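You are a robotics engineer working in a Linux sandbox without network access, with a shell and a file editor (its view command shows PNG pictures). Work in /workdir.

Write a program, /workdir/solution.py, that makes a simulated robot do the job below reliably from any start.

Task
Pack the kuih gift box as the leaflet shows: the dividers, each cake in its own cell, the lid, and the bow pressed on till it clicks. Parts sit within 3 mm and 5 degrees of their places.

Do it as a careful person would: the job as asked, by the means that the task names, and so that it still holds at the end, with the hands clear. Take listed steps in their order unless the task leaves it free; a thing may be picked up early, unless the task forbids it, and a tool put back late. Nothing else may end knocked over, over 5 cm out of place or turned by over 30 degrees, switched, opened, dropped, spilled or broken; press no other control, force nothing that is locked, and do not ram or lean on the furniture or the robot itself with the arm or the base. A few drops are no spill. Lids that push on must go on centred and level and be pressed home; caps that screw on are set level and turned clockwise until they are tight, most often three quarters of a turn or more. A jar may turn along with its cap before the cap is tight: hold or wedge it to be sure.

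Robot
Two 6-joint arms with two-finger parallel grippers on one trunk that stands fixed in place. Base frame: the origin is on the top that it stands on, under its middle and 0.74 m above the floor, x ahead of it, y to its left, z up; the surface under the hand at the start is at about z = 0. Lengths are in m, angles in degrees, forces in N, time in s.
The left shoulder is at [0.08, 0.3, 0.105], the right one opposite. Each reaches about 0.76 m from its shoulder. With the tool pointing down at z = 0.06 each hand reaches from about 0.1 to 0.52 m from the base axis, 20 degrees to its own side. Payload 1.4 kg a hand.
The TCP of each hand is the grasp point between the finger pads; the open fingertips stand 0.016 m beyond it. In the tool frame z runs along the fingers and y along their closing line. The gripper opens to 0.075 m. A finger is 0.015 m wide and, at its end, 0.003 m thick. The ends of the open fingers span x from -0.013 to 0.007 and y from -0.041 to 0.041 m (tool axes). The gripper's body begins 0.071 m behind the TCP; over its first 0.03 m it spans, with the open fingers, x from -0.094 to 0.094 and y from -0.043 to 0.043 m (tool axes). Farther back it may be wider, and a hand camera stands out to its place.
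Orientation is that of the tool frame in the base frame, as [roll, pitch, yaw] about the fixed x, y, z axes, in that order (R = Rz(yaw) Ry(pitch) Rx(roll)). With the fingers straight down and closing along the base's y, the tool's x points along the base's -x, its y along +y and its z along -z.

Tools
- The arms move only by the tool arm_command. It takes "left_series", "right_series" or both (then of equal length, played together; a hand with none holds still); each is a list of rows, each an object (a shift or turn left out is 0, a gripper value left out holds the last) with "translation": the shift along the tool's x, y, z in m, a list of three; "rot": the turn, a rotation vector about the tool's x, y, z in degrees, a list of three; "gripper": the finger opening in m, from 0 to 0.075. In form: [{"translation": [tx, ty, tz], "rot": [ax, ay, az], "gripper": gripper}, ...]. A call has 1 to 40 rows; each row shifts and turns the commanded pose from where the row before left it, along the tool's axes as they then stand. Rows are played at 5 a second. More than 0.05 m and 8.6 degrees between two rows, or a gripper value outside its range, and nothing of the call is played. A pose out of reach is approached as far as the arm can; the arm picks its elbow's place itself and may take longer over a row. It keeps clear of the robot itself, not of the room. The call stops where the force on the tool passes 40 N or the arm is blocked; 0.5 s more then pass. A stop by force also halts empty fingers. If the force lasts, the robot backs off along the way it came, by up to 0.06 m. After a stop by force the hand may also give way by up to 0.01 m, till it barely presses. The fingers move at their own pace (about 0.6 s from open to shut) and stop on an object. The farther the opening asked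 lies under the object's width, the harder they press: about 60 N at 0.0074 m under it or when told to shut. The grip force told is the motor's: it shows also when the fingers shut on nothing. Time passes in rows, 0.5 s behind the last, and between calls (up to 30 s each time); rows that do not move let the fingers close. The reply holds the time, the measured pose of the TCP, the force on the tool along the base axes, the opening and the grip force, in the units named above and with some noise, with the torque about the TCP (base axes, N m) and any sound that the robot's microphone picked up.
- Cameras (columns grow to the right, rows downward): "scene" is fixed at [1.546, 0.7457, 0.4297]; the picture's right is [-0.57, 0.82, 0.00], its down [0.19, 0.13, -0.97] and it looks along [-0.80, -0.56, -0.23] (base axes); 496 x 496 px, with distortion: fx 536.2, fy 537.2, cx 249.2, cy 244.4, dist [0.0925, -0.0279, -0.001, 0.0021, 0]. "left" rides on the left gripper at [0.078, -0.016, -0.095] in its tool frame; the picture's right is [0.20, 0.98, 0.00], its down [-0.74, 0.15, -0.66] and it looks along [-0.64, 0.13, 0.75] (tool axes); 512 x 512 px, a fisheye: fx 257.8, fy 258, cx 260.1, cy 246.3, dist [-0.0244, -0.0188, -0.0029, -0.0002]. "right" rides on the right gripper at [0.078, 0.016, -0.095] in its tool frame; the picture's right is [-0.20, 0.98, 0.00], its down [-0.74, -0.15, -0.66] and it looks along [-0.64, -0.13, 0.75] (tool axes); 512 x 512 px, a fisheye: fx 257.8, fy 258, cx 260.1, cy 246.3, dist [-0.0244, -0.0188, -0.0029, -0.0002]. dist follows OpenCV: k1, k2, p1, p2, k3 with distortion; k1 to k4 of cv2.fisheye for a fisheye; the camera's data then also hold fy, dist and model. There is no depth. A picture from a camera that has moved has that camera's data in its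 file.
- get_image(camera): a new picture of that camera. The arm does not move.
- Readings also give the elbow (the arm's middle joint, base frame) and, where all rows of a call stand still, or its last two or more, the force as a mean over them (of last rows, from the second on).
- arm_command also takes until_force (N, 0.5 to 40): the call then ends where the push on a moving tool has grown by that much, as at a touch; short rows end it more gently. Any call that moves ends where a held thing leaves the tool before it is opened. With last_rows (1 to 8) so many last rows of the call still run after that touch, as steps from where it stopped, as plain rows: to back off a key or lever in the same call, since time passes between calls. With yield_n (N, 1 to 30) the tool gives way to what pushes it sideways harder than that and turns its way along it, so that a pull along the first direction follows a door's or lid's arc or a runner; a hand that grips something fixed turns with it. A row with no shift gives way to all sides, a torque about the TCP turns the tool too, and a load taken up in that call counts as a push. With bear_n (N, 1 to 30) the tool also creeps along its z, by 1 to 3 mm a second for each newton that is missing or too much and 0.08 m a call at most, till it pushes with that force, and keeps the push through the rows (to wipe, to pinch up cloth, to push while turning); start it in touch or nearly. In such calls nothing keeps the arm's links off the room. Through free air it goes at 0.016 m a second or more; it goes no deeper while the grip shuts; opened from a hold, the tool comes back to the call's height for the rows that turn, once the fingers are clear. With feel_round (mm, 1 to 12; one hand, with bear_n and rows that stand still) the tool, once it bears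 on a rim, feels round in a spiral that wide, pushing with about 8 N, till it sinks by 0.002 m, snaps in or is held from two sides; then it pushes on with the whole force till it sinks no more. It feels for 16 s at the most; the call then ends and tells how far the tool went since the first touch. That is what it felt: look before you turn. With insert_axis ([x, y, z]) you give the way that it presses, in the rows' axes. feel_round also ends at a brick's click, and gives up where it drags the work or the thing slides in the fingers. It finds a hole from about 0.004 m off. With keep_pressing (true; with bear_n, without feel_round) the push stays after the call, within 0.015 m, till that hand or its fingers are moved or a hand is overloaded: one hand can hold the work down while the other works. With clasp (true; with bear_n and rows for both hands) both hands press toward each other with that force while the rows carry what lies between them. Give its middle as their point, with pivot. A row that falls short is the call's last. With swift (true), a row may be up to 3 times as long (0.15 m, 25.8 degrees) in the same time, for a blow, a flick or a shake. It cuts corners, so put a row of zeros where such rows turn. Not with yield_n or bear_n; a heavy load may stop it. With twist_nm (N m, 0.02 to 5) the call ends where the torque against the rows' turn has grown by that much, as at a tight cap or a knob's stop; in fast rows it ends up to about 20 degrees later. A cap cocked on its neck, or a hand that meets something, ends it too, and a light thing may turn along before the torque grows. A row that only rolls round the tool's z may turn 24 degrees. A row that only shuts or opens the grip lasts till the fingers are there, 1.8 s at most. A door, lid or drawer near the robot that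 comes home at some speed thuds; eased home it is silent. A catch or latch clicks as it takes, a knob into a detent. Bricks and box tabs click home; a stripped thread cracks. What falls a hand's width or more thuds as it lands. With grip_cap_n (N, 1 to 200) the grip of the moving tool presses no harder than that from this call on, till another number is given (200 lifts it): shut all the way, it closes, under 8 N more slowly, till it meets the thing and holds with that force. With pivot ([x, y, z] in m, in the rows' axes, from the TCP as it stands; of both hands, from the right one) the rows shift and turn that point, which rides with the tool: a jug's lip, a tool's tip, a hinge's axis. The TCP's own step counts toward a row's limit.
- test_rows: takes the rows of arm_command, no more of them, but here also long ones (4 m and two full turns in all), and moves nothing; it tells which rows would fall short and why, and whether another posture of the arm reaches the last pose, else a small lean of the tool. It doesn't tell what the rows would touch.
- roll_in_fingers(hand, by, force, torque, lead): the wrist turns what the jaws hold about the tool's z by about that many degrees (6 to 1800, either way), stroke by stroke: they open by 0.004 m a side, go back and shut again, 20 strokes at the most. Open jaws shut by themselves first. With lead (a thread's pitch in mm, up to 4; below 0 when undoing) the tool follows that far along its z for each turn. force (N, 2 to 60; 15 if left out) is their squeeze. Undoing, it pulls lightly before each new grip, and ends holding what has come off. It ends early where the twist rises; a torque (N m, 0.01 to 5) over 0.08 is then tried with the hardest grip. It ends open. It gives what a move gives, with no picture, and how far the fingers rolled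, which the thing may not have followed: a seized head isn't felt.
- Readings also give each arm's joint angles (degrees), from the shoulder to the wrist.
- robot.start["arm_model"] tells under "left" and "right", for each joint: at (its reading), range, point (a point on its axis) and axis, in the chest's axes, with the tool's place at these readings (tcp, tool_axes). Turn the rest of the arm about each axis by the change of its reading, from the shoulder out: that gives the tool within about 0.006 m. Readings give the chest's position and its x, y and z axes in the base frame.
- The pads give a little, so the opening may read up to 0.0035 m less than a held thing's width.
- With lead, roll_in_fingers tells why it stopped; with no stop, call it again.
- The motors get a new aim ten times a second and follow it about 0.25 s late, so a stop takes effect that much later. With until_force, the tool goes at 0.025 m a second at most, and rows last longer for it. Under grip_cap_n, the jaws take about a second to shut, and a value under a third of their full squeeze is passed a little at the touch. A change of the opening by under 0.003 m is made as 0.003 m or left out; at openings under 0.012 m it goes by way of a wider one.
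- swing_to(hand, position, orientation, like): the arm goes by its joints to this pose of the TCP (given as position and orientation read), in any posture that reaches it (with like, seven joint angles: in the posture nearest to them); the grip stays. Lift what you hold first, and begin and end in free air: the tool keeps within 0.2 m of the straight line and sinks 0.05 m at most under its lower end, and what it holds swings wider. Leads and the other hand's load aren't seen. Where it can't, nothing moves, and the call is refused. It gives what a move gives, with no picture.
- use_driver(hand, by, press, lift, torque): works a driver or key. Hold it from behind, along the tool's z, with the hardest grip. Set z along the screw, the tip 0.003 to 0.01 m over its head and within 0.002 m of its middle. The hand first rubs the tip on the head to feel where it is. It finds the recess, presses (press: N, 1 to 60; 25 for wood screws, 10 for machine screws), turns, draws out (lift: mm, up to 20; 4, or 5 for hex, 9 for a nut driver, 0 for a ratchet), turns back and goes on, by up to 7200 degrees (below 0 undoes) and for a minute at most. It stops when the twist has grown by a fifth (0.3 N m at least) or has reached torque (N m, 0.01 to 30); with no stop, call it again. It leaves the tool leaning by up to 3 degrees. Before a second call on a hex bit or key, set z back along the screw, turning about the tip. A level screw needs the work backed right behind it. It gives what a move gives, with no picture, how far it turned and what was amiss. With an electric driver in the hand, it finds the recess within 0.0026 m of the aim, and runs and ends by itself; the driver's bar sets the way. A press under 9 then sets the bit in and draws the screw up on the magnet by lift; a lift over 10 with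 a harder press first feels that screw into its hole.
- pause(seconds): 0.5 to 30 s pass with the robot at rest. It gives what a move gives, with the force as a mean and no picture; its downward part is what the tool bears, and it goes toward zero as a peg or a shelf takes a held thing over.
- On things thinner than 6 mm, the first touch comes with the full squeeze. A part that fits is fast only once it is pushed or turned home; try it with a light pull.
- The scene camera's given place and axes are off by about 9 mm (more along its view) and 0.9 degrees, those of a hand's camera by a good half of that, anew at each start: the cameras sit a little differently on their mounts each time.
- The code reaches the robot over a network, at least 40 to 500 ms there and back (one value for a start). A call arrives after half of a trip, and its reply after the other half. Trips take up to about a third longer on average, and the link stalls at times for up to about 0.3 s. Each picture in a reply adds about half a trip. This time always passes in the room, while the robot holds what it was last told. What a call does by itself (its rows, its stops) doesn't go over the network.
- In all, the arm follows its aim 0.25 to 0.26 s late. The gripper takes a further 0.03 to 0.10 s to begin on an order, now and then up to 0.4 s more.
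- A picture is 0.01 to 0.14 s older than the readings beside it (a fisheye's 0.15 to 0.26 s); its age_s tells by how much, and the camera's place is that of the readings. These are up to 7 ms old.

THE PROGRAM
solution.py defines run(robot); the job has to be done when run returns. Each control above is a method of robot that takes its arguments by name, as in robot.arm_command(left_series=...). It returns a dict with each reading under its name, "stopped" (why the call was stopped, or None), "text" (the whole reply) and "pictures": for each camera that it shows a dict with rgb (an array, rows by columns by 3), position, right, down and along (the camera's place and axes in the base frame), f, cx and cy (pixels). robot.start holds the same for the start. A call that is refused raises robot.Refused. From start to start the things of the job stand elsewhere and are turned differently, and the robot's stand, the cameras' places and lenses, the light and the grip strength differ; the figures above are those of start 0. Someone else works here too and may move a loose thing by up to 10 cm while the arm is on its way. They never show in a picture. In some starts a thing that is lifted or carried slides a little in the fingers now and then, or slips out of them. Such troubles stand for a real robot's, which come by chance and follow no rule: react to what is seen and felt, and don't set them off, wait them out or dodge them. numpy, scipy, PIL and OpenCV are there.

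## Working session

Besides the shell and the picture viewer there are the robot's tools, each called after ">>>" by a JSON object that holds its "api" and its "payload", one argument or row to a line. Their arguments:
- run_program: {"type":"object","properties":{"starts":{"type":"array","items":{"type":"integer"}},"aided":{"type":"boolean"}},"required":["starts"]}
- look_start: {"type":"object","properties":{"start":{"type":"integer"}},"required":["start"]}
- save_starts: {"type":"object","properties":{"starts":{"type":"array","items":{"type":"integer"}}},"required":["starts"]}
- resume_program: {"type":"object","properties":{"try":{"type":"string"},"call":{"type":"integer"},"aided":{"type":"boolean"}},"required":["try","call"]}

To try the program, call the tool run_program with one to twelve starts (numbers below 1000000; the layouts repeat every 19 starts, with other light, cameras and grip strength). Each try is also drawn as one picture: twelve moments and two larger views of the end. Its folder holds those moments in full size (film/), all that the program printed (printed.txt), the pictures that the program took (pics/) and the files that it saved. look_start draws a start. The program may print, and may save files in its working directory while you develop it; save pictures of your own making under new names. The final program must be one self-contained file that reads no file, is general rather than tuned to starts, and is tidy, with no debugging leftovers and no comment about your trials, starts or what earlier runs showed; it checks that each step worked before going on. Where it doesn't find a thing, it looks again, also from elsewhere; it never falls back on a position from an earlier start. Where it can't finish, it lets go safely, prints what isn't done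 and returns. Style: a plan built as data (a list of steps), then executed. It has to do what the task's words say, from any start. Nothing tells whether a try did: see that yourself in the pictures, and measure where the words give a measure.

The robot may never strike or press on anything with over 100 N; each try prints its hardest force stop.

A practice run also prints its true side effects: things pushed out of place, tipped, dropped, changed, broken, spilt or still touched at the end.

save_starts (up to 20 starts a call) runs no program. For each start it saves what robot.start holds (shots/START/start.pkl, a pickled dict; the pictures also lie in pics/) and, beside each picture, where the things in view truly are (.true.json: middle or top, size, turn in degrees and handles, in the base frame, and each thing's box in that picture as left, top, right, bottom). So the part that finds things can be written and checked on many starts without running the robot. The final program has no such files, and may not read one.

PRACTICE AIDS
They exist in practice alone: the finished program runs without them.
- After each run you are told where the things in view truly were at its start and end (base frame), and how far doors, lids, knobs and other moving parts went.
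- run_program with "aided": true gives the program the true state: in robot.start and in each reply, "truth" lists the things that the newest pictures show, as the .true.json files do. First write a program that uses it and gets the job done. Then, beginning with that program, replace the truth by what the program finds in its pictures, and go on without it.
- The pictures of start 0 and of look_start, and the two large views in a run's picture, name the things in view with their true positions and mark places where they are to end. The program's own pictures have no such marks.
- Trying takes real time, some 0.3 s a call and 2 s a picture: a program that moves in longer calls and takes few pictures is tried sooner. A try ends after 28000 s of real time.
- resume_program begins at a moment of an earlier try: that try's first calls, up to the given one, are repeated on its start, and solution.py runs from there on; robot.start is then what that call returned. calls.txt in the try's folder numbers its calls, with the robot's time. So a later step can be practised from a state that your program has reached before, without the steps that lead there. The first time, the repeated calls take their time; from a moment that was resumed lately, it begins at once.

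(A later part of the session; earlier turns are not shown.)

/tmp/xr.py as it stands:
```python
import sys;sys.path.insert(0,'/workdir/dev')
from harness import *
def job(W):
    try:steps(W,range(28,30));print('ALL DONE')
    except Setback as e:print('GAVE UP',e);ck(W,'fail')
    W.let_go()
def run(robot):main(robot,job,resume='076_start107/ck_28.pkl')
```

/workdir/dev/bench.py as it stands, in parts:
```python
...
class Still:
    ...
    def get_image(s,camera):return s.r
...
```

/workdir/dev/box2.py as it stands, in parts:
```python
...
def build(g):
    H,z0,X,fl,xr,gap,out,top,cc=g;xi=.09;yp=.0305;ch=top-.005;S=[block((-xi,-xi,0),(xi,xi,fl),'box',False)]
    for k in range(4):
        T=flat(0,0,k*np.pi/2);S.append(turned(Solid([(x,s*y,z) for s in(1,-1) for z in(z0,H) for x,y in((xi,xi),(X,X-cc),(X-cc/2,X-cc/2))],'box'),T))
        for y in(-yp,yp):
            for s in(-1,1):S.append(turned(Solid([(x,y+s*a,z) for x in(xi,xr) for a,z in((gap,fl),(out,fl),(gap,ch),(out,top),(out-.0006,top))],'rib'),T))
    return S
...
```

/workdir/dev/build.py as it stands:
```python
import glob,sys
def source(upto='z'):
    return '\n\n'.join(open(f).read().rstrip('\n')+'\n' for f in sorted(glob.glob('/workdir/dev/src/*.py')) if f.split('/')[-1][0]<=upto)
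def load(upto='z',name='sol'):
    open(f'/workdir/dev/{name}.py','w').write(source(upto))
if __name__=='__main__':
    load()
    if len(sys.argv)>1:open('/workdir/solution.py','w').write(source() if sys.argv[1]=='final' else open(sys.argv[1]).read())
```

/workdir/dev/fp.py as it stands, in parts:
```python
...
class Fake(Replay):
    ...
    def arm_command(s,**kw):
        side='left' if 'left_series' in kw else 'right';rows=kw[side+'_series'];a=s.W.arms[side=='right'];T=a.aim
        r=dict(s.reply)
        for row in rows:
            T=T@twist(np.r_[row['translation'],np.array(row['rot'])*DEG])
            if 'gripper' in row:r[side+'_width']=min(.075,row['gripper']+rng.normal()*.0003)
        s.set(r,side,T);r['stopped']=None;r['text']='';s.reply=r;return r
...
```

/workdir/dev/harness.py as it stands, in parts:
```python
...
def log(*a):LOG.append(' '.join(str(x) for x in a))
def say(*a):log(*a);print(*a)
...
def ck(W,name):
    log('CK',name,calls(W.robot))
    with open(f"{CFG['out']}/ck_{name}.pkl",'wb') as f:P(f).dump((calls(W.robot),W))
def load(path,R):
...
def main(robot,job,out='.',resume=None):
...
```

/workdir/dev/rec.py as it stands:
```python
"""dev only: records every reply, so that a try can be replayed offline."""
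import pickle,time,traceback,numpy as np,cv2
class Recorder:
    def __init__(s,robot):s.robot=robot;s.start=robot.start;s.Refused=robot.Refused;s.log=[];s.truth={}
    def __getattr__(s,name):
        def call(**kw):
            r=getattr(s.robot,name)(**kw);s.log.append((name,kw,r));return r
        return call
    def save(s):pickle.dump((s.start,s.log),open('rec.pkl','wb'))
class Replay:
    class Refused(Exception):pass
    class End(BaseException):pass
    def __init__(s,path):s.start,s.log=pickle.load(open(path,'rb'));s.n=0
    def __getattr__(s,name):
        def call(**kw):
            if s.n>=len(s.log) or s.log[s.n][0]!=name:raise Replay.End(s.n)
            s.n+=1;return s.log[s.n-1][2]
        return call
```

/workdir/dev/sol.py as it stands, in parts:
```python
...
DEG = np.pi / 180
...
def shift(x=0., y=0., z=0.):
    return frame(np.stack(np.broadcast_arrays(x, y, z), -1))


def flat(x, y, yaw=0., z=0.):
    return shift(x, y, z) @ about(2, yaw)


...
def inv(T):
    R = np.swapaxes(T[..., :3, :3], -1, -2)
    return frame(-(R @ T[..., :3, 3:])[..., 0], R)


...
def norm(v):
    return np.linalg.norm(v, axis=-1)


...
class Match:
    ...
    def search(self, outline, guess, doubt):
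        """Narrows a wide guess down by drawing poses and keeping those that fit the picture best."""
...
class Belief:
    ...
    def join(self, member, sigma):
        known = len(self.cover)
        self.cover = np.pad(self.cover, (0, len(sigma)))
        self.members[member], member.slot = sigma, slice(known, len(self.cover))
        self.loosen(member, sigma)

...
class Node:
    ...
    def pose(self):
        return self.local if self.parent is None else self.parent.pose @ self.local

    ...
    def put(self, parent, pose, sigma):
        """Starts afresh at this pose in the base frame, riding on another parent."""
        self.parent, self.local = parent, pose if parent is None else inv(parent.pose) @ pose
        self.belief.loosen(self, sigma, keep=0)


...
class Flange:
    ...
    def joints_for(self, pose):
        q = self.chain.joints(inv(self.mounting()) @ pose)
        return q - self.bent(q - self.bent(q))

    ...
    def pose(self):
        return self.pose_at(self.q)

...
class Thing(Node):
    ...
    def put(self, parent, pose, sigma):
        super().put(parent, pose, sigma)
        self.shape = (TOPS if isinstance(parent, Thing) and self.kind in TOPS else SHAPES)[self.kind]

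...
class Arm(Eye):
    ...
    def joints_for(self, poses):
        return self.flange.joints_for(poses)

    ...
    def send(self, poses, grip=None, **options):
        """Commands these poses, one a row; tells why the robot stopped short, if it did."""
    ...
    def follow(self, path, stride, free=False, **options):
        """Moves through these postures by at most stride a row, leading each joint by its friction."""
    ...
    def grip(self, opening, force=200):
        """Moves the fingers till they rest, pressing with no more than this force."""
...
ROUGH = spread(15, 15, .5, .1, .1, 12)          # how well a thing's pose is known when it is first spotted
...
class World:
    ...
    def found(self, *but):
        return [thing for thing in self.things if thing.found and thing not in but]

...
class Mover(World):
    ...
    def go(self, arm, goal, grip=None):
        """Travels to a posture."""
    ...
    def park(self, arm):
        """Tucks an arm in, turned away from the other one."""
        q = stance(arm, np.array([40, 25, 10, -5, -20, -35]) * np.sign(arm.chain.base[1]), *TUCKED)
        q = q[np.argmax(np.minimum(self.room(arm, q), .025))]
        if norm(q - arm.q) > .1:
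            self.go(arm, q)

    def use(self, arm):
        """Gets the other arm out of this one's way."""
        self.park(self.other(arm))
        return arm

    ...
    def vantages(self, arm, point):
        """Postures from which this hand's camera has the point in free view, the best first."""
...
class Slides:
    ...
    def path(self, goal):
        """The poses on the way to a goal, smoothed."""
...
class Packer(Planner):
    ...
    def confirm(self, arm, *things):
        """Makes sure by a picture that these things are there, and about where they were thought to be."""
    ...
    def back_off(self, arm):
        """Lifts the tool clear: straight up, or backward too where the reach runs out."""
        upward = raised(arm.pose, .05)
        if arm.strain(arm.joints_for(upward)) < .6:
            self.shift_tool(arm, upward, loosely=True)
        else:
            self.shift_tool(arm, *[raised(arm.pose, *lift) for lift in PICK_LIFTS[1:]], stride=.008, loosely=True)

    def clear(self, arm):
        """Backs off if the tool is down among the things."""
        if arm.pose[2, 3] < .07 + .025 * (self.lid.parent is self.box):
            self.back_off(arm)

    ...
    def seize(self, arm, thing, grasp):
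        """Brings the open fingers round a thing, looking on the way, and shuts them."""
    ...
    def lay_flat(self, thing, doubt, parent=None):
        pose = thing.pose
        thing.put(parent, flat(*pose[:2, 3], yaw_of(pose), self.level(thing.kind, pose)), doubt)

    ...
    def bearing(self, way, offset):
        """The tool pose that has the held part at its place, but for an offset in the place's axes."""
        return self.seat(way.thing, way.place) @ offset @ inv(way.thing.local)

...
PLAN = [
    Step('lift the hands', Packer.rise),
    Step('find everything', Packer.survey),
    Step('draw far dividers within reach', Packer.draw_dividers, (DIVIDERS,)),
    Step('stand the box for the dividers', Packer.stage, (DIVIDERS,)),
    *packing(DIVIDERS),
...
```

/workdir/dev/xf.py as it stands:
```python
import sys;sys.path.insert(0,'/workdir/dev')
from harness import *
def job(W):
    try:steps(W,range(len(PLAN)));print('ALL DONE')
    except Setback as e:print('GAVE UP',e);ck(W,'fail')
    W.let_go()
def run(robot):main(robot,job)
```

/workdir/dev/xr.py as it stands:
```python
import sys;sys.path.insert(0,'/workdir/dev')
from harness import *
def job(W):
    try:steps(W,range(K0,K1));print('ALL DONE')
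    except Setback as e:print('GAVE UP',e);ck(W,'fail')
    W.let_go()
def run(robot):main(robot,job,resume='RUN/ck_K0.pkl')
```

```bash
cd /workdir/dev; python3 - <<'E'
import sys;sys.path.insert(0,'/workdir/dev')
from rec import *
R=Replay('/workdir/runs/082_start117/rec.pkl')
for n in (245,249):
  r=R.log[n-1][2]
  for t in r['truth']:
    s=str(t)
    if 'blue' in s or 'pink' in s:print(n,s[:300])
print([t.get('name') for t in r['truth']])
E
cat score.py | head -40
```

```text
245 {'name': 'pink layer cake', 'centre': [0.285, -0.009, 0.018], 'size': [0.032, 0.032, 0.028], 'yaw': 169.0, 'tilt': 0, 'foot_top_z': [0.004, 0.032]}
245 {'name': 'blue rice cake', 'centre': [0.141, -0.044, 0.065], 'size': [0.032, 0.032, 0.028], 'yaw': 166.0, 'tilt': 0, 'foot_top_z': [0.051, 0.08]}
245 {'name': 'blue rice cake', 'centre': [0.127, -0.109, 0.018], 'size': [0.032, 0.032, 0.028], 'yaw': 171.0, 'tilt': 0, 'foot_top_z': [0.004, 0.032]}
245 {'name': 'pink layer cake', 'centre': [0.363, 0.135, 0.02], 'size': [0.032, 0.032, 0.028], 'yaw': -110.0, 'tilt': 0, 'foot_top_z': [0.006, 0.034]}
249 {'name': 'pink layer cake', 'centre': [0.285, -0.009, 0.018], 'size': [0.032, 0.032, 0.028], 'yaw': 169.0, 'tilt': 0, 'foot_top_z': [0.004, 0.032]}
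249 {'name': 'blue rice cake', 'centre': [0.349, 0.12, 0.038], 'size': [0.032, 0.032, 0.028], 'yaw': -127.0, 'tilt': 29, 'foot_top_z': [0.017, 0.06]}
249 {'name': 'blue rice cake', 'centre': [0.127, -0.109, 0.018], 'size': [0.032, 0.032, 0.028], 'yaw': 171.0, 'tilt': 0, 'foot_top_z': [0.004, 0.032]}
249 {'name': 'pink layer cake', 'centre': [0.372, 0.142, 0.02], 'size': [0.032, 0.032, 0.028], 'yaw': -127.0, 'tilt': 0, 'foot_top_z': [0.006, 0.034]}
['gift box', 'yellow divider', 'yellow divider', 'white divider', 'white divider', 'yellow tapioca cake', 'pink layer cake', 'blue rice cake', 'green rice cake', 'red bean cake', 'green rice cake', 'blue rice cake', 'pink layer cake', 'yellow tapioca cake', 'clear lid', 'ribbon bow']
import numpy as np
CELLS={'yellow tapioca':[(1,1),(-1,-1)],'pink':[(0,1),(0,-1)],'blue':[(-1,1),(1,-1)],'green':[(1,0),(-1,0)],'red':[(0,0)]}
def score(tr):
    g=lambda n:[t for t in tr if n in t['name']]
    box=g('gift box')[0];best=None
    for q in (0,90):
        a=np.radians(box['yaw']+q);R=np.array([[np.cos(a),np.sin(a)],[-np.sin(a),np.cos(a)]]);out=[]
        def put(t,places,z,period,turn=0):
            p=R@(np.array(t['centre'][:2])-box['centre'][:2])*1e3
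            e=min(np.linalg.norm(np.r_[p-pl,t['centre'][2]*1e3-z]) for pl in places)
            ang=abs((t['yaw']-box['yaw']-q-turn+period/2)%period-period/2) if period else 0
            out.append((t['name'][0]+t['name'].split()[-1][0],e,max(ang,t.get('tilt',0))))
        for t in g('yellow div'):put(t,[(0,30.5),(0,-30.5)],17,180)
        for t in g('white div'):put(t,[(30.5,0),(-30.5,0)],17,180,90)
        for n,c in CELLS.items():
            for t in g(n):put(t,np.array(c)*61,19 if n=='red' else 20,0 if n=='red' else 90)
        for t in g('lid'):put(t,[(0,0)],42,90)
        for t in g('bow'):put(t,[(0,0)],61,0)
        if best is None or sum(o[1] for o in out)<sum(o[1] for o in best):best=out
    w=max(best,key=lambda o:o[1]);v=max(best,key=lambda o:o[2])
    return 'SCORE %d parts, worst %s %.1f mm, %s %.0f deg | '%(len(best),w[0],w[1],v[0],v[2])+' '.join('%.1f'%o[1] for o in best)
```

```bash
cd /workdir/dev; cat > xdrop.py <<'E'
import sys;sys.path.insert(0,'/workdir/dev')
from harness import *
def job(W):
    rng=np.random.default_rng(SEED);R=W.robot
    for n,k in enumerate(range(K0,19)):
        part=PLAN[k].details[0]
        try:
            way=W.way(part)
            if way is None:continue
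            arm,thing=way.arm,way.thing
            W.seize(arm,thing,way.grasp);W.packed[part]=thing;W.back_off(arm);W.confirm(arm,thing)
            goal=W.bearing(way,shift(z=.05))
            route=W.route(W.use(arm),arm.joints_for(goal))
            for q in route[:-1]:arm.follow([q],.025,free=True)
            def cmd(**kw):
                rows=kw[arm.side+'_series'];i=int(rng.uniform(.35,.9)*len(rows));rows[i]['gripper']=.04
                del R.arm_command;return R.arm_command(**kw)
            R.arm_command=cmd
            arm.follow([route[-1]],.025,free=True);arm.send(arm.aim[None].repeat(4,0));arm.held=None
            W.lay_flat(thing,ROUGH);W.clear(arm);W.park(arm)
            tr=[t for t in R.get_image(camera=arm.side)['truth']+R.get_image(camera='scene')['truth'] if 'cake' in t['name'] and t['name'].split()[0]==thing.kind.split()[0]]
            tw=[o for o in W.found(thing) if o.kind==thing.kind]
            t=max(tr,key=lambda t:min([norm((o.pose[:2,3]-t['centre'][:2])) for o in tw]+[9]))
            say('DROP',n,thing.kind,t['centre'],t['yaw'],t['tilt'],'box',(inv(W.box.pose)@np.r_[t['centre'],1])[:3]*1e3,'tray',(inv(W.tray.pose)@np.r_[t['centre'],1])[:2]*1e3)
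            thing.put(None,flat(*t['centre'][:2],t['yaw']*DEG,t['centre'][2]-.014),ROUGH);thing.missed=True
            for j in range(3):
                _,a,q=min([c for a in W.arms for c in W.vantages(a,thing.pose[:3,3])[:1]],key=lambda c:c[0])
                W.go(W.use(a),q);time.sleep(.3);r=R.get_image(camera=a.side)
                ck(W,'d%d_%d'%(n,j));pickle.dump((a.side,W.things.index(thing),r),open('d%d_%d.pkl'%(n,j),'wb'))
            thing.found=False;W.things.remove(thing)
        except Setback as e:
            say('skip',e)
            for a in W.arms:
                if a.held:a.grip(.045);a.held=None
                W.clear(a)
def run(robot):main(robot,job,resume='RUN/ck_K0.pkl')
E
cat > dr.sh <<'E'
#!/bin/bash
cd /workdir/dev; sed "s/RUN/$1/; s/K0/$2/g; s/SEED/$3/" xdrop.py > /tmp/xr.py; python3 build.py /tmp/xr.py; grep "CK $2 " ../runs/$1/log.txt
E
chmod +x dr.sh; ./dr.sh 082_start118 12 1
```

```text
CK 12 295
```

>>> {"api": "resume_program", "payload": {
  "try": "082_start118",
  "call": 295,
  "aided": true
}}

```text
start 118: the program ran to its end; ended at 881 s after 145 calls; force stops 0; side effects: none; picture: runs/084_start118/film.png
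truly, at the start (base frame, m): gift box middle [0.51, 0.034, 0.019], turned -16.0 degrees; yellow divider middle [0.769, 0.122, 0.017], turned 162.0 degrees; yellow divider middle [0.759, 0.092, 0.017], turned 162.0 degrees; white divider middle [0.75, 0.061, 0.017], turned 162.0 degrees; white divider middle [0.74, 0.031, 0.017], turned 162.0 degrees; yellow tapioca cake middle [0.218, 0.068, 0.018], turned 175.0 degrees; pink layer cake middle [0.284, 0.134, 0.018], turned -178.0 degrees; blue rice cake middle [0.152, 0.067, 0.018], turned 178.0 degrees; green rice cake middle [0.284, 0.068, 0.018], turned -175.0 degrees; red bean cake middle [0.152, 0.133, 0.017], turned -179.0 degrees; green rice cake middle [0.285, 0.002, 0.018], turned 177.0 degrees; blue rice cake middle [0.153, 0.001, 0.018], turned -176.0 degrees; pink layer cake middle [0.218, 0.134, 0.018], turned -180.0 degrees; yellow tapioca cake middle [0.219, 0.002, 0.018], turned 176.0 degrees; clear lid middle [0.793, -0.146, 0.016], turned -80.0 degrees; ribbon bow middle [0.292, -0.202, 0.018], turned 3.0 degrees
truly, at the end (base frame, m): gift box middle [0.45, 0.051, 0.019], turned 1.0 degrees; yellow divider middle [0.449, 0.081, 0.017], turned -179.0 degrees; yellow divider middle [0.45, 0.02, 0.017], turned -179.0 degrees; white divider middle [0.419, 0.05, 0.017], turned 91.0 degrees; white divider middle [0.481, 0.051, 0.017], turned 91.0 degrees; yellow tapioca cake middle [0.516, 0.101, 0.022], turned -81.0 degrees; pink layer cake middle [0.394, 0.099, 0.022], turned -154.0 degrees; blue rice cake middle [0.383, 0.043, 0.022], turned 96.0 degrees; green rice cake middle [0.317, 0.067, 0.024], turned -132.0 degrees; red bean cake middle [0.461, 0.063, 0.022], turned 76.0 degrees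; green rice cake middle [0.499, 0.045, 0.02], turned -89.0 degrees; blue rice cake middle [0.287, 0.04, 0.018], turned -127.0 degrees; pink layer cake middle [0.45, -0.01, 0.02], turned -179.0 degrees; yellow tapioca cake middle [0.388, -0.011, 0.02], turned 91.0 degrees; clear lid middle [0.645, -0.151, 0.016], turned -84.0 degrees; ribbon bow middle [0.292, -0.202, 0.018], turned 3.0 degrees
DROP 0 blue cake [0.383, 0.043, 0.022] 96.0 90 box [66.3  9.  21.6] tray [-165.4   27.9]
DROP 1 red cake [0.464, 0.064, 0.022] 78.0 123 box [-15.  -11.1  21.6] tray [-246.6    7.4]
DROP 2 green cake [0.317, 0.067, 0.024] -132.0 16 box [131.9 -15.6  23.8] tray [-99.6   3.8]
DROP 3 green cake [0.317, 0.067, 0.024] -132.0 16 box [131.9 -15.6  23.7] tray [-99.6   3.8]
DROP 4 blue cake [0.383, 0.043, 0.022] 96.0 90 box [66.2  9.2 21.8] tray [-165.5   28.1]
DROP 5 pink cake [0.394, 0.099, 0.022] 63.0 90 box [ 54.6 -46.7  21.7] tray [-176.8  -27.8]
DROP 6 yellow cake [0.516, 0.101, 0.022] -81.0 90 box [-67.4 -47.1  21.7] tray [-298.8  -29.2]
SCORE 15 parts, worst rb 301.4 mm, rc 123 deg | 0.7 0.7 0.7 0.7 13.6 2.1 56.5 1.1 68.1 123.4 74.1 13.9 16.6 282.0 301.4
real 244s cpu 14s looks 112 calls 439
```

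```bash
cd /workdir/runs; ls -d 069* 070*; cat 069_start21/solution.py | head -30 | cut -c1-200; echo; cat 070_start21/solution.py | head -40 | cut -c1-200; cut -c1-200 070_start21/printed.txt | head -40; ls /workdir/dev/x*.py
```

```text
069_start20
069_start21
070_start20
070_start21
import sys;sys.path.insert(0,'/workdir/dev')
from harness import *
V=[(6,200,3.6),(14,200,3.6),(6,200,4.4),(14,200,4.4),(6,2.6,7.7),(5.6,1.7,7.7)]
def job(W):
    W.rise();W.persist(W.survey);ck(W,'s');rows=[]
    for n,step in enumerate(PLAN[4:13]):
      try:
        way=W.way(step);thing=way.thing;hold=HOLDS[thing.kind];grasp=way.grasp;arm=way.arm
        W.packed[Step(0,'x',0)]=thing
        W.go(W.use(arm), arm.joints_for(raised(thing.pose @ grasp, *PICK_LIFTS[-1])), grip=hold.width + hold.spare)
        W.look(arm, thing)
        W.go(arm, arm.joints_for(raised(thing.pose @ grasp, *PICK_LIFTS[-1])))
        W.shift_tool(arm, raised(thing.pose @ grasp, *PICK_LIFTS[1]))
        W.look(arm, thing)
        arm.settle(thing.pose @ grasp, MM * (1 + arm.strain(arm.q)))
        bad=0
        for rep in range(42):
            v=(rep+n)%len(V);up,cap,lim=V[v]
            if up<14:arm.send(arm.aim[None],grip=hold.width+up*MM,grip_cap_n=200)
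            w0=arm.opening
            r=arm.send(arm.aim[None].repeat(2 if cap>8 else 5,0),grip=hold.width-lim*MM,grip_cap_n=cap);a=(arm.opening,arm.squeeze,bool(r))
            r=arm.send(arm.aim[None])
            rows.append((W.things.index(thing),thing.kind,rep,V[v],hold.width,w0,a,(arm.opening,arm.squeeze,bool(r))))
            arm.send(arm.aim[None],grip=hold.width+14*MM,grip_cap_n=200)
            bad=bad+1 if (hold.width-a[0])*1e3-a[1]/.85>2.6 else 0
            if bad>1:break
        W.back_off(arm)
      except Setback as e:print(e)
    pickle.dump(rows,open('rows.pkl','wb'))
def run(robot):main(robot,job)

import sys;sys.path.insert(0,'/workdir/dev')
from harness import *
V=[(7.3,1,7.7),(7.0,1,7.7),(6.7,1,7.7),(7.0,1.4,7.7)]
def job(W):
    W.rise();W.persist(W.survey);ck(W,'s');rows=[]
    for n,step in enumerate(PLAN[4:13]):
      try:
        way=W.way(step);thing=way.thing;hold=HOLDS[thing.kind];grasp=way.grasp;arm=way.arm
        W.packed[Step(0,'x',0)]=thing
        W.go(W.use(arm), arm.joints_for(raised(thing.pose @ grasp, *PICK_LIFTS[-1])), grip=hold.width + hold.spare)
        W.look(arm, thing)
        W.go(arm, arm.joints_for(raised(thing.pose @ grasp, *PICK_LIFTS[-1])))
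        W.shift_tool(arm, raised(thing.pose @ grasp, *PICK_LIFTS[1]))
        W.look(arm, thing)
        arm.settle(thing.pose @ grasp, MM * (1 + arm.strain(arm.q)))
        bad=0
        for rep in range(40):
            v=(rep+n)%len(V);up,cap,lim=V[v]
            if up<14:arm.send(arm.aim[None],grip=hold.width+up*MM,grip_cap_n=200)
            w0=arm.opening
            r=arm.send(arm.aim[None].repeat(2 if cap>8 else 5,0),grip=hold.width-lim*MM,grip_cap_n=cap);a=(arm.opening,arm.squeeze,bool(r))
            r=arm.send(arm.aim[None])
            rows.append((W.things.index(thing),thing.kind,rep,V[v],hold.width,w0,a,(arm.opening,arm.squeeze,bool(r))))
            arm.send(arm.aim[None],grip=hold.width+14*MM,grip_cap_n=200)
            bad=bad+1 if (hold.width-a[0])*1e3-a[1]/.85>2.6 else 0
            if bad>1:break
        W.back_off(arm)
      except Setback as e:print(e)
    pickle.dump(rows,open('rows.pkl','wb'))
def run(robot):main(robot,job)
real 1942s cpu 23s looks 27 calls 1546
/workdir/dev/x1.py
/workdir/dev/x2.py
/workdir/dev/x3.py
/workdir/dev/x4.py
/workdir/dev/xdrop.py
/workdir/dev/xf.py
/workdir/dev/xg.py
/workdir/dev/xg_cake.py
/workdir/dev/xh.py
/workdir/dev/xh2.py
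/workdir/dev/xp.py
/workdir/dev/xr.py
/workdir/dev/xs.py
/workdir/dev/xt.py
```

```bash
cd /workdir/runs; python3 - <<'E'
import pickle,numpy as np,collections
for run in ('069_start20','069_start21','070_start20','070_start21'):
    rows=pickle.load(open(run+'/rows.pkl','rb'));d=collections.defaultdict(list)
    for r in rows:d[r[3]].append(((r[4]-r[6][0])*1e3,r[6][1],r[6][2],r[7][1],(r[4]-r[7][0])*1e3))
    for v,x in d.items():
        x=np.array(x,float)
        print(run,v,len(x),'squash',np.percentile(x[:,0],[0,50,90,100]).round(1),'F',np.percentile(x[:,1],[0,50,90,100]).round(1),'F2max',x[:,3].max().round(1),'stops',int(x[:,2].sum()))
E
cd /workdir/runs; python3 - <<'E'
import glob,re,numpy as np
# grip force / opening while carrying, for each carry in runs with slides
for f in ['081_start110','081_start115','082_start117','082_start118','082_start119','076_start56','081_start111']:
    out=[];cur=None
    for l in open(f+'/log.txt'):
        if l.startswith('STEP'):
            if cur:out.append(cur)
            cur=[] if 'put in' in l and 'cake' in l else None
        m=re.search(r' w([\d.]+) g([\d.]+)',l)
        if cur is not None and m and 20<float(m.group(1))<34:cur.append((float(m.group(1)),float(m.group(2)),'left the' in l))
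    print(f,' '.join('%.1f/%.1f%s'%(c[0][0],c[0][1],'OUT' if any(x[2] for x in c) else '') for c in out+[cur] if c))
E
```

```text
069_start20 (6, 200, 3.6) 47 squash [3.1 3.7 4.7 5.3] F [0.  2.5 3.3 4.4] F2max 4.4 stops 33
069_start20 (14, 200, 3.6) 47 squash [3.1 3.4 5.  5. ] F [0.1 2.6 3.9 4.4] F2max 4.5 stops 27
069_start20 (6, 200, 4.4) 46 squash [3.9 4.6 5.5 6.9] F [1.7 3.6 5.  5.8] F2max 5.9 stops 26
069_start20 (14, 200, 4.4) 47 squash [3.9 4.7 5.5 5.8] F [0.1 3.5 4.8 5.6] F2max 6.0 stops 32
069_start20 (6, 2.6, 7.7) 48 squash [0.1 3.4 5.3 7.7] F [1.5 2.5 3.8 6. ] F2max 5.3 stops 1
069_start20 (5.6, 1.7, 7.7) 47 squash [0.1 3.9 5.3 8.2] F [ 0.8  2.6  5.  14.8] F2max 9.5 stops 1
069_start21 (6, 200, 3.6) 55 squash [3.2 4.2 4.8 5.2] F [0.  3.1 4.1 4.5] F2max 4.8 stops 40
069_start21 (14, 200, 3.6) 55 squash [2.9 3.8 4.5 4.9] F [0.1 2.8 3.5 4.2] F2max 4.9 stops 44
069_start21 (6, 200, 4.4) 54 squash [3.8 4.8 5.8 5.9] F [0.4 3.9 5.5 5.7] F2max 6.0 stops 29
069_start21 (14, 200, 4.4) 54 squash [3.8 4.7 5.5 5.8] F [0.1 3.6 5.2 6.5] F2max 6.3 stops 34
069_start21 (6, 2.6, 7.7) 54 squash [0.  3.5 6.  7.4] F [ 1.4  2.5  5.6 19.9] F2max 7.2 stops 1
069_start21 (5.6, 1.7, 7.7) 54 squash [0.  3.8 5.4 6.4] F [1.  3.  5.2 5.6] F2max 5.8 stops 0
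070_start20 (7.3, 1, 7.7) 82 squash [0.9 2.3 2.6 2.8] F [0.3 1.6 2.4 3.3] F2max 3.1 stops 0
070_start20 (7.0, 1, 7.7) 82 squash [-0.1  2.   2.8  4.7] F [0.1 1.6 2.9 4.1] F2max 4.1 stops 0
070_start20 (6.7, 1, 7.7) 82 squash [-0.1  2.3  4.5  8. ] F [0.  1.7 3.6 4.6] F2max 4.1 stops 1
070_start20 (7.0, 1.4, 7.7) 83 squash [-0.1  2.3  3.1  8.9] F [0.6 1.6 3.  5.1] F2max 4.9 stops 0
070_start21 (7.3, 1, 7.7) 90 squash [0.  2.2 2.6 4.6] F [0.2 1.6 2.4 3.7] F2max 4.4 stops 0
070_start21 (7.0, 1, 7.7) 90 squash [0.  2.6 3.6 7.8] F [0.3 1.7 2.8 4.2] F2max 4.4 stops 1
070_start21 (6.7, 1, 7.7) 90 squash [ 0.   2.6  4.5 10. ] F [0.5 1.6 3.4 4.4] F2max 4.3 stops 1
070_start21 (7.0, 1.4, 7.7) 90 squash [0.  2.6 5.1 5.8] F [0.7 1.7 4.6 5.7] F2max 5.8 stops 0
081_start110 29.4/2.4 30.6/0.8 29.3/1.8 29.1/2.4 29.6/3.3 29.6/0.5 30.2/0.6OUT 29.6/1.9 29.3/1.2
081_start115 30.4/2.9 29.5/1.8 29.8/1.0 31.9/1.5 29.5/1.6 29.5/1.2 29.8/0.8 30.1/1.5 29.5/1.8
082_start117 29.2/0.8 29.7/1.9 29.7/1.3OUT
082_start118 29.3/2.1 29.8/1.7 29.6/3.7 31.9/1.4 30.0/0.9 29.4/1.9 30.7/0.8 29.4/1.5 29.6/1.3
082_start119 28.3/2.6 30.0/2.5 30.2/1.7 30.5/3.1 31.1/2.2 29.7/2.3 29.4/2.1OUT 29.4/1.7 29.7/1.8
076_start56 29.5/1.5 29.7/1.6 30.0/1.9 31.5/1.8 29.5/1.8OUT 29.5/1.9 30.7/1.8 29.5/1.8 29.7/1.7
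081_start111 29.3/1.8 29.9/2.9 31.3/2.2 31.6/0.5 31.0/2.8 30.2/3.2 29.6/1.7 29.9/2.0 30.2/1.8
```

```bash
cd /workdir/dev; python3 build.py xf.py; rm -rf src_085; cp -r src src_085; df -h /workdir | tail -1
```

```text
/dev/vda        252G   17G   65G  21% /
```

>>> {"api": "run_program", "payload": {
  "starts": [116,120,122,123,124,125,126,127],
  "aided": true
}}

```text
start 116: the program ran to its end; ended at 774 s after 444 calls; force stops 0; side effects: none; picture: runs/085_start116/film.png
truly, at the start (base frame, m): gift box middle [0.315, -0.266, 0.019], turned -40.0 degrees; yellow divider middle [0.115, -0.179, 0.017], turned -11.0 degrees; yellow divider middle [0.121, -0.148, 0.017], turned -11.0 degrees; white divider middle [0.127, -0.117, 0.017], turned -11.0 degrees; white divider middle [0.133, -0.085, 0.017], turned -11.0 degrees; yellow tapioca cake middle [0.552, -0.418, 0.018], turned -82.0 degrees; pink layer cake middle [0.473, -0.369, 0.018], turned -75.0 degrees; blue rice cake middle [0.567, -0.482, 0.018], turned -79.0 degrees; green rice cake middle [0.537, -0.354, 0.018], turned -72.0 degrees; red bean cake middle [0.503, -0.497, 0.017], turned -76.0 degrees; green rice cake middle [0.601, -0.339, 0.018], turned -80.0 degrees; blue rice cake middle [0.632, -0.467, 0.018], turned -73.0 degrees; pink layer cake middle [0.488, -0.433, 0.018], turned -77.0 degrees; yellow tapioca cake middle [0.617, -0.403, 0.018], turned -81.0 degrees; clear lid middle [0.317, 0.087, 0.016], turned 71.0 degrees; ribbon bow middle [0.456, -0.083, 0.018], turned 63.0 degrees
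truly, at the end (base frame, m): gift box middle [0.316, -0.265, 0.019], turned -40.0 degrees; yellow divider middle [0.335, -0.242, 0.017], turned -40.0 degrees; yellow divider middle [0.297, -0.289, 0.017], turned -39.0 degrees; white divider middle [0.292, -0.246, 0.017], turned 51.0 degrees; white divider middle [0.34, -0.285, 0.017], turned -130.0 degrees; yellow tapioca cake middle [0.23, -0.273, 0.02], turned -130.0 degrees; pink layer cake middle [0.276, -0.313, 0.02], turned -39.0 degrees; blue rice cake middle [0.324, -0.352, 0.02], turned -129.0 degrees; green rice cake middle [0.268, -0.227, 0.02], turned -129.0 degrees; red bean cake middle [0.315, -0.266, 0.019], turned -7.0 degrees; green rice cake middle [0.362, -0.304, 0.02], turned -130.0 degrees; blue rice cake middle [0.308, -0.179, 0.02], turned -39.0 degrees; pink layer cake middle [0.354, -0.219, 0.02], turned -39.0 degrees; yellow tapioca cake middle [0.401, -0.257, 0.02], turned -40.0 degrees; clear lid middle [0.314, -0.265, 0.042], turned 50.0 degrees; ribbon bow middle [0.314, -0.265, 0.061], turned 41.0 degrees
RESURVEY [np.float64(0.77), np.float64(0.89)] [-1.4  1.2  3.1] [ 0.5 -0.7 -0.5]
RESURVEY [np.float64(0.75), np.float64(0.86)] [-1.5  1.6  3.3] [ 0.4 -0.6 -0.5]
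Setback: the hand was stopped
Setback: the hand was stopped
ALL DONE
SCORE 15 parts, worst cl 2.0 mm, yd 1 deg | 0.7 0.9 0.9 0.7 0.5 1.1 1.5 1.4 1.2 0.5 1.8 0.8 1.4 2.0 2.0
real 837s cpu 107s looks 137 calls 443

start 120: the program ran to its end; ended at 314 s after 131 calls; force stops 1, the hardest at 40 N; side effects: none; picture: runs/085_start120/film.png
truly, at the start (base frame, m): gift box middle [0.563, -0.124, 0.019], turned -177.0 degrees; yellow divider middle [0.692, 0.124, 0.017], turned 172.0 degrees; yellow divider middle [0.688, 0.093, 0.017], turned 172.0 degrees; white divider middle [0.683, 0.061, 0.017], turned 172.0 degrees; white divider middle [0.678, 0.029, 0.017], turned 172.0 degrees; yellow tapioca cake middle [0.261, 0.004, 0.018], turned 160.0 degrees; pink layer cake middle [0.341, 0.051, 0.018], turned 167.0 degrees; blue rice cake middle [0.197, 0.021, 0.018], turned 163.0 degrees; green rice cake middle [0.324, -0.013, 0.018], turned 170.0 degrees; red bean cake middle [0.214, 0.085, 0.017], turned 166.0 degrees; green rice cake middle [0.307, -0.077, 0.018], turned 162.0 degrees; blue rice cake middle [0.18, -0.043, 0.018], turned 169.0 degrees; pink layer cake middle [0.278, 0.068, 0.018], turned 165.0 degrees; yellow tapioca cake middle [0.244, -0.06, 0.018], turned 161.0 degrees; clear lid middle [0.818, -0.207, 0.016], turned -146.0 degrees; ribbon bow middle [0.4, -0.191, 0.018], turned -79.0 degrees
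truly, at the end (base frame, m): gift box middle [0.466, 0.228, 0.019], turned -155.0 degrees; yellow divider middle [0.494, 0.242, 0.017], turned 115.0 degrees; yellow divider middle [0.713, 0.142, 0.017], turned 140.0 degrees; white divider middle [0.69, 0.119, 0.017], turned 141.0 degrees; white divider middle [0.671, 0.093, 0.017], turned 141.0 degrees; yellow tapioca cake middle [0.261, 0.004, 0.018], turned 160.0 degrees; pink layer cake middle [0.341, 0.051, 0.018], turned 167.0 degrees; blue rice cake middle [0.197, 0.021, 0.018], turned 163.0 degrees; green rice cake middle [0.324, -0.013, 0.018], turned 170.0 degrees; red bean cake middle [0.214, 0.085, 0.017], turned 166.0 degrees; green rice cake middle [0.307, -0.077, 0.018], turned 162.0 degrees; blue rice cake middle [0.18, -0.043, 0.018], turned 169.0 degrees; pink layer cake middle [0.278, 0.068, 0.018], turned 165.0 degrees; yellow tapioca cake middle [0.244, -0.06, 0.018], turned 161.0 degrees; clear lid middle [0.818, -0.207, 0.016], turned -146.0 degrees; ribbon bow middle [0.4, -0.191, 0.018], turned -79.0 degrees
Setback: the yellow divider is not seen
Setback: the yellow divider is not seen
Setback: the yellow divider is not seen
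Setback: the yellow divider is not seen
Setback: the yellow divider is not seen
Setback: the yellow divider is not seen
Setback: the yellow divider is not seen
Setback: the grip on the yellow divider is amiss
GAVE UP too many setbacks
real 331s cpu 53s looks 44 calls 131

start 122: the program ran to its end; ended at 699 s after 385 calls; force stops 0; side effects: none; picture: runs/085_start122/film.png
truly, at the start (base frame, m): gift box middle [0.319, 0.327, 0.019], turned -128.0 degrees; yellow divider middle [0.487, 0.551, 0.017], turned -147.0 degrees; yellow divider middle [0.504, 0.525, 0.017], turned -147.0 degrees; white divider middle [0.522, 0.498, 0.017], turned -147.0 degrees; white divider middle [0.539, 0.471, 0.017], turned -147.0 degrees; yellow tapioca cake middle [0.238, 0.041, 0.018], turned -146.0 degrees; pink layer cake middle [0.249, 0.134, 0.018], turned -139.0 degrees; blue rice cake middle [0.187, 0.0, 0.018], turned -143.0 degrees; green rice cake middle [0.29, 0.083, 0.018], turned -136.0 degrees; red bean cake middle [0.146, 0.052, 0.017], turned -140.0 degrees; green rice cake middle [0.331, 0.031, 0.018], turned -144.0 degrees; blue rice cake middle [0.228, -0.051, 0.018], turned -137.0 degrees; pink layer cake middle [0.197, 0.093, 0.018], turned -141.0 degrees; yellow tapioca cake middle [0.28, -0.01, 0.018], turned -145.0 degrees; clear lid middle [0.577, 0.257, 0.016], turned -51.0 degrees; ribbon bow middle [0.404, 0.173, 0.018], turned -172.0 degrees
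truly, at the end (base frame, m): gift box middle [0.32, 0.328, 0.019], turned -128.0 degrees; yellow divider middle [0.344, 0.309, 0.017], turned -128.0 degrees; yellow divider middle [0.296, 0.346, 0.017], turned -128.0 degrees; white divider middle [0.302, 0.303, 0.017], turned 142.0 degrees; white divider middle [0.339, 0.351, 0.017], turned 142.0 degrees; yellow tapioca cake middle [0.33, 0.242, 0.02], turned -128.0 degrees; pink layer cake middle [0.271, 0.365, 0.02], turned -128.0 degrees; blue rice cake middle [0.405, 0.339, 0.02], turned -128.0 degrees; green rice cake middle [0.283, 0.28, 0.02], turned -38.0 degrees; red bean cake middle [0.321, 0.328, 0.019], turned -68.0 degrees; green rice cake middle [0.357, 0.376, 0.02], turned -38.0 degrees; blue rice cake middle [0.234, 0.317, 0.02], turned -128.0 degrees; pink layer cake middle [0.369, 0.29, 0.02], turned -38.0 degrees; yellow tapioca cake middle [0.31, 0.412, 0.02], turned -37.0 degrees; clear lid middle [0.322, 0.328, 0.042], turned -38.0 degrees; ribbon bow middle [0.322, 0.328, 0.061], turned -146.0 degrees
Setback: the pink cake is not where it was
Setback: the arm was stopped on its way
ALL DONE
SCORE 15 parts, worst cl 2.0 mm, yc 1 deg | 0.2 0.8 1.2 1.1 0.6 1.7 1.1 1.0 0.8 0.6 0.6 0.6 1.0 2.0 2.0
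real 732s cpu 82s looks 118 calls 384

start 123: the program ran to its end; ended at 972 s after 533 calls; force stops 0; side effects: none; picture: runs/085_start123/film.png
truly, at the start (base frame, m): gift box middle [0.559, 0.216, 0.019], turned 70.0 degrees; yellow divider middle [0.794, 0.191, 0.017], turned -176.0 degrees; yellow divider middle [0.796, 0.16, 0.017], turned -176.0 degrees; white divider middle [0.798, 0.128, 0.017], turned -176.0 degrees; white divider middle [0.8, 0.096, 0.017], turned -176.0 degrees; yellow tapioca cake middle [0.256, 0.047, 0.018], turned 158.0 degrees; pink layer cake middle [0.338, 0.09, 0.018], turned 165.0 degrees; blue rice cake middle [0.193, 0.066, 0.018], turned 161.0 degrees; green rice cake middle [0.319, 0.027, 0.018], turned 168.0 degrees; red bean cake middle [0.212, 0.129, 0.017], turned 164.0 degrees; green rice cake middle [0.3, -0.036, 0.018], turned 160.0 degrees; blue rice cake middle [0.173, 0.003, 0.018], turned 167.0 degrees; pink layer cake middle [0.275, 0.11, 0.018], turned 163.0 degrees; yellow tapioca cake middle [0.236, -0.016, 0.018], turned 159.0 degrees; clear lid middle [0.558, -0.036, 0.016], turned -88.0 degrees; ribbon bow middle [0.369, -0.192, 0.018], turned 148.0 degrees
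truly, at the end (base frame, m): gift box middle [0.382, 0.288, 0.019], turned 114.0 degrees; yellow divider middle [0.37, 0.316, 0.017], turned -156.0 degrees; yellow divider middle [0.394, 0.26, 0.017], turned -156.0 degrees; white divider middle [0.354, 0.276, 0.017], turned 114.0 degrees; white divider middle [0.41, 0.3, 0.017], turned 114.0 degrees; yellow tapioca cake middle [0.35, 0.209, 0.02], turned -156.0 degrees; pink layer cake middle [0.357, 0.345, 0.02], turned 24.0 degrees; blue rice cake middle [0.462, 0.257, 0.02], turned -156.0 degrees; green rice cake middle [0.326, 0.263, 0.02], turned -156.0 degrees; red bean cake middle [0.382, 0.288, 0.019], turned -167.0 degrees; green rice cake middle [0.437, 0.313, 0.02], turned -156.0 degrees; blue rice cake middle [0.301, 0.32, 0.02], turned -66.0 degrees; pink layer cake middle [0.406, 0.233, 0.02], turned 114.0 degrees; yellow tapioca cake middle [0.412, 0.369, 0.02], turned -156.0 degrees; clear lid middle [0.383, 0.288, 0.042], turned -66.0 degrees; ribbon bow middle [0.383, 0.288, 0.061], turned -170.0 degrees
Setback: the pink cake does not sit right
Setback: the bow is caught on its way down
ALL DONE
SCORE 15 parts, worst yc 1.9 mm, yd 0 deg | 0.4 0.4 0.4 0.4 1.9 1.0 1.3 1.1 0.5 1.2 0.3 0.8 0.0 1.0 1.0
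real 1027s cpu 99s looks 145 calls 532

start 124: the program ran to its end; ended at 809 s after 461 calls; force stops 0; side effects: none; picture: runs/085_start124/film.png
truly, at the start (base frame, m): gift box middle [0.492, 0.149, 0.019], turned -22.0 degrees; yellow divider middle [0.764, 0.138, 0.017], turned -175.0 degrees; yellow divider middle [0.767, 0.106, 0.017], turned -175.0 degrees; white divider middle [0.77, 0.075, 0.017], turned -175.0 degrees; white divider middle [0.772, 0.043, 0.017], turned -175.0 degrees; yellow tapioca cake middle [0.206, 0.092, 0.018], turned 180.0 degrees; pink layer cake middle [0.267, 0.163, 0.018], turned -173.0 degrees; blue rice cake middle [0.14, 0.087, 0.018], turned -177.0 degrees; green rice cake middle [0.272, 0.097, 0.018], turned -170.0 degrees; red bean cake middle [0.135, 0.153, 0.017], turned -174.0 degrees; green rice cake middle [0.277, 0.032, 0.018], turned -178.0 degrees; blue rice cake middle [0.146, 0.021, 0.018], turned -171.0 degrees; pink layer cake middle [0.201, 0.158, 0.018], turned -175.0 degrees; yellow tapioca cake middle [0.212, 0.026, 0.018], turned -179.0 degrees; clear lid middle [0.747, -0.099, 0.016], turned 89.0 degrees; ribbon bow middle [0.224, -0.241, 0.018], turned -65.0 degrees
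truly, at the end (base frame, m): gift box middle [0.444, 0.115, 0.019], turned -80.0 degrees; yellow divider middle [0.474, 0.12, 0.017], turned 100.0 degrees; yellow divider middle [0.414, 0.11, 0.017], turned 99.0 degrees; white divider middle [0.439, 0.145, 0.017], turned -170.0 degrees; white divider middle [0.449, 0.085, 0.017], turned -170.0 degrees; yellow tapioca cake middle [0.373, 0.165, 0.02], turned -80.0 degrees; pink layer cake middle [0.384, 0.105, 0.02], turned -171.0 degrees; blue rice cake middle [0.393, 0.045, 0.02], turned -171.0 degrees; green rice cake middle [0.434, 0.176, 0.02], turned -170.0 degrees; red bean cake middle [0.444, 0.115, 0.019], turned 169.0 degrees; green rice cake middle [0.454, 0.056, 0.02], turned -171.0 degrees; blue rice cake middle [0.494, 0.185, 0.02], turned -81.0 degrees; pink layer cake middle [0.504, 0.126, 0.02], turned -80.0 degrees; yellow tapioca cake middle [0.514, 0.066, 0.02], turned -81.0 degrees; clear lid middle [0.445, 0.117, 0.042], turned 100.0 degrees; ribbon bow middle [0.445, 0.117, 0.061], turned 12.0 degrees
ALL DONE
SCORE 15 parts, worst cl 2.2 mm, yd 1 deg | 0.3 0.3 0.3 0.3 0.6 0.8 0.6 0.4 1.7 0.8 1.1 1.2 0.0 2.2 2.2
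real 893s cpu 130s looks 134 calls 460

start 125: the program ran to its end; ended at 1007 s after 579 calls; force stops 0; side effects: none; picture: runs/085_start125/film.png
truly, at the start (base frame, m): gift box middle [0.541, -0.002, 0.019], turned -93.0 degrees; yellow divider middle [0.792, 0.099, 0.017], turned 170.0 degrees; yellow divider middle [0.787, 0.067, 0.017], turned 170.0 degrees; white divider middle [0.782, 0.036, 0.017], turned 170.0 degrees; white divider middle [0.776, 0.004, 0.017], turned 170.0 degrees; yellow tapioca cake middle [0.268, 0.056, 0.018], turned 158.0 degrees; pink layer cake middle [0.351, 0.1, 0.018], turned 165.0 degrees; blue rice cake middle [0.205, 0.075, 0.018], turned 161.0 degrees; green rice cake middle [0.331, 0.036, 0.018], turned 168.0 degrees; red bean cake middle [0.225, 0.138, 0.017], turned 164.0 degrees; green rice cake middle [0.312, -0.027, 0.018], turned 160.0 degrees; blue rice cake middle [0.186, 0.012, 0.018], turned 167.0 degrees; pink layer cake middle [0.288, 0.119, 0.018], turned 163.0 degrees; yellow tapioca cake middle [0.249, -0.007, 0.018], turned 159.0 degrees; clear lid middle [0.807, -0.17, 0.016], turned -173.0 degrees; ribbon bow middle [0.242, -0.157, 0.018], turned -56.0 degrees
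truly, at the end (base frame, m): gift box middle [0.502, 0.051, 0.019], turned -103.0 degrees; yellow divider middle [0.509, 0.08, 0.017], turned 167.0 degrees; yellow divider middle [0.495, 0.021, 0.017], turned 167.0 degrees; white divider middle [0.472, 0.057, 0.017], turned 77.0 degrees; white divider middle [0.532, 0.044, 0.017], turned 77.0 degrees; yellow tapioca cake middle [0.427, 0.006, 0.02], turned 167.0 degrees; pink layer cake middle [0.516, 0.111, 0.02], turned 167.0 degrees; blue rice cake middle [0.456, 0.125, 0.02], turned 167.0 degrees; green rice cake middle [0.442, 0.065, 0.02], turned 167.0 degrees; red bean cake middle [0.502, 0.051, 0.019], turned -178.0 degrees; green rice cake middle [0.559, 0.037, 0.02], turned 167.0 degrees; blue rice cake middle [0.546, -0.023, 0.02], turned -103.0 degrees; pink layer cake middle [0.488, -0.01, 0.02], turned 167.0 degrees; yellow tapioca cake middle [0.575, 0.097, 0.02], turned -103.0 degrees; clear lid middle [0.503, 0.051, 0.042], turned -103.0 degrees; ribbon bow middle [0.503, 0.051, 0.061], turned -15.0 degrees
Setback: the blue cake does not sit right
Setback: the hand was stopped
Setback: the green cake does not sit right
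ALL DONE
SCORE 15 parts, worst gc 2.5 mm, yd 0 deg | 0.7 0.3 0.9 0.3 2.0 0.3 0.6 1.6 0.9 1.9 0.6 2.5 0.0 1.0 1.0
real 1111s cpu 142s looks 161 calls 578

start 126: the program ran to its end; ended at 790 s after 451 calls; force stops 0; side effects: none; picture: runs/085_start126/film.png
truly, at the start (base frame, m): gift box middle [0.525, 0.142, 0.019], turned 0.0 degrees; yellow divider middle [0.753, 0.171, 0.017], turned 177.0 degrees; yellow divider middle [0.751, 0.139, 0.017], turned 177.0 degrees; white divider middle [0.75, 0.107, 0.017], turned 177.0 degrees; white divider middle [0.748, 0.075, 0.017], turned 177.0 degrees; yellow tapioca cake middle [0.271, 0.001, 0.018], turned 167.0 degrees; pink layer cake middle [0.346, 0.056, 0.018], turned 174.0 degrees; blue rice cake middle [0.206, 0.01, 0.018], turned 170.0 degrees; green rice cake middle [0.337, -0.009, 0.018], turned 177.0 degrees; red bean cake middle [0.216, 0.076, 0.017], turned 173.0 degrees; green rice cake middle [0.327, -0.074, 0.018], turned 169.0 degrees; blue rice cake middle [0.196, -0.055, 0.018], turned 176.0 degrees; pink layer cake middle [0.281, 0.066, 0.018], turned 172.0 degrees; yellow tapioca cake middle [0.262, -0.065, 0.018], turned 168.0 degrees; clear lid middle [0.715, -0.147, 0.016], turned -73.0 degrees; ribbon bow middle [0.375, -0.218, 0.018], turned -71.0 degrees
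truly, at the end (base frame, m): gift box middle [0.369, 0.238, 0.019], turned -29.0 degrees; yellow divider middle [0.354, 0.211, 0.017], turned 151.0 degrees; yellow divider middle [0.384, 0.265, 0.017], turned 151.0 degrees; white divider middle [0.343, 0.253, 0.017], turned -119.0 degrees; white divider middle [0.396, 0.224, 0.017], turned -119.0 degrees; yellow tapioca cake middle [0.285, 0.214, 0.02], turned 151.0 degrees; pink layer cake middle [0.398, 0.291, 0.02], turned -119.0 degrees; blue rice cake middle [0.391, 0.156, 0.02], turned -119.0 degrees; green rice cake middle [0.315, 0.268, 0.02], turned 151.0 degrees; red bean cake middle [0.368, 0.237, 0.019], turned -124.0 degrees; green rice cake middle [0.421, 0.209, 0.02], turned 151.0 degrees; blue rice cake middle [0.345, 0.32, 0.02], turned -119.0 degrees; pink layer cake middle [0.338, 0.184, 0.02], turned -119.0 degrees; yellow tapioca cake middle [0.451, 0.262, 0.02], turned -119.0 degrees; clear lid middle [0.369, 0.239, 0.042], turned -29.0 degrees; ribbon bow middle [0.369, 0.239, 0.061], turned -19.0 degrees
ALL DONE
SCORE 15 parts, worst bc 2.0 mm, yd 0 deg | 0.4 0.4 0.7 0.9 1.1 1.0 0.7 1.6 2.0 1.0 0.8 1.5 1.4 1.0 1.0
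real 838s cpu 94s looks 133 calls 450

start 127: the program ran to its end; ended at 921 s after 483 calls; force stops 0; side effects: none; picture: runs/085_start127/film.png
truly, at the start (base frame, m): gift box middle [0.491, 0.072, 0.019], turned -87.0 degrees; yellow divider middle [0.772, 0.148, 0.017], turned 158.0 degrees; yellow divider middle [0.76, 0.118, 0.017], turned 158.0 degrees; white divider middle [0.748, 0.088, 0.017], turned 158.0 degrees; white divider middle [0.736, 0.059, 0.017], turned 158.0 degrees; yellow tapioca cake middle [0.216, 0.031, 0.018], turned -175.0 degrees; pink layer cake middle [0.27, 0.108, 0.018], turned -168.0 degrees; blue rice cake middle [0.151, 0.02, 0.018], turned -172.0 degrees; green rice cake middle [0.281, 0.043, 0.018], turned -165.0 degrees; red bean cake middle [0.14, 0.085, 0.017], turned -169.0 degrees; green rice cake middle [0.292, -0.022, 0.018], turned -173.0 degrees; blue rice cake middle [0.162, -0.045, 0.018], turned -166.0 degrees; pink layer cake middle [0.205, 0.096, 0.018], turned -170.0 degrees; yellow tapioca cake middle [0.227, -0.034, 0.018], turned -174.0 degrees; clear lid middle [0.763, -0.252, 0.016], turned -174.0 degrees; ribbon bow middle [0.46, -0.148, 0.018], turned -77.0 degrees
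truly, at the end (base frame, m): gift box middle [0.444, 0.133, 0.019], turned -72.0 degrees; yellow divider middle [0.415, 0.123, 0.017], turned 108.0 degrees; yellow divider middle [0.473, 0.143, 0.017], turned 108.0 degrees; white divider middle [0.435, 0.162, 0.017], turned -162.0 degrees; white divider middle [0.454, 0.104, 0.017], turned -162.0 degrees; yellow tapioca cake middle [0.521, 0.096, 0.02], turned -72.0 degrees; pink layer cake middle [0.502, 0.153, 0.02], turned -71.0 degrees; blue rice cake middle [0.405, 0.056, 0.02], turned -162.0 degrees; green rice cake middle [0.464, 0.076, 0.02], turned -162.0 degrees; red bean cake middle [0.444, 0.134, 0.019], turned -132.0 degrees; green rice cake middle [0.424, 0.191, 0.02], turned -162.0 degrees; blue rice cake middle [0.483, 0.211, 0.02], turned -72.0 degrees; pink layer cake middle [0.387, 0.114, 0.02], turned -71.0 degrees; yellow tapioca cake middle [0.367, 0.171, 0.02], turned -72.0 degrees; clear lid middle [0.445, 0.133, 0.042], turned -162.0 degrees; ribbon bow middle [0.445, 0.133, 0.061], turned -54.0 degrees
Setback: the hand was stopped
Setback: the bow is not where it was
ALL DONE
SCORE 15 parts, worst yc 2.2 mm, pc 1 deg | 0.6 0.6 0.4 0.6 2.2 1.2 1.2 1.0 0.2 1.1 1.5 1.2 1.0 1.0 1.0
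real 1012s cpu 131s looks 139 calls 482
```

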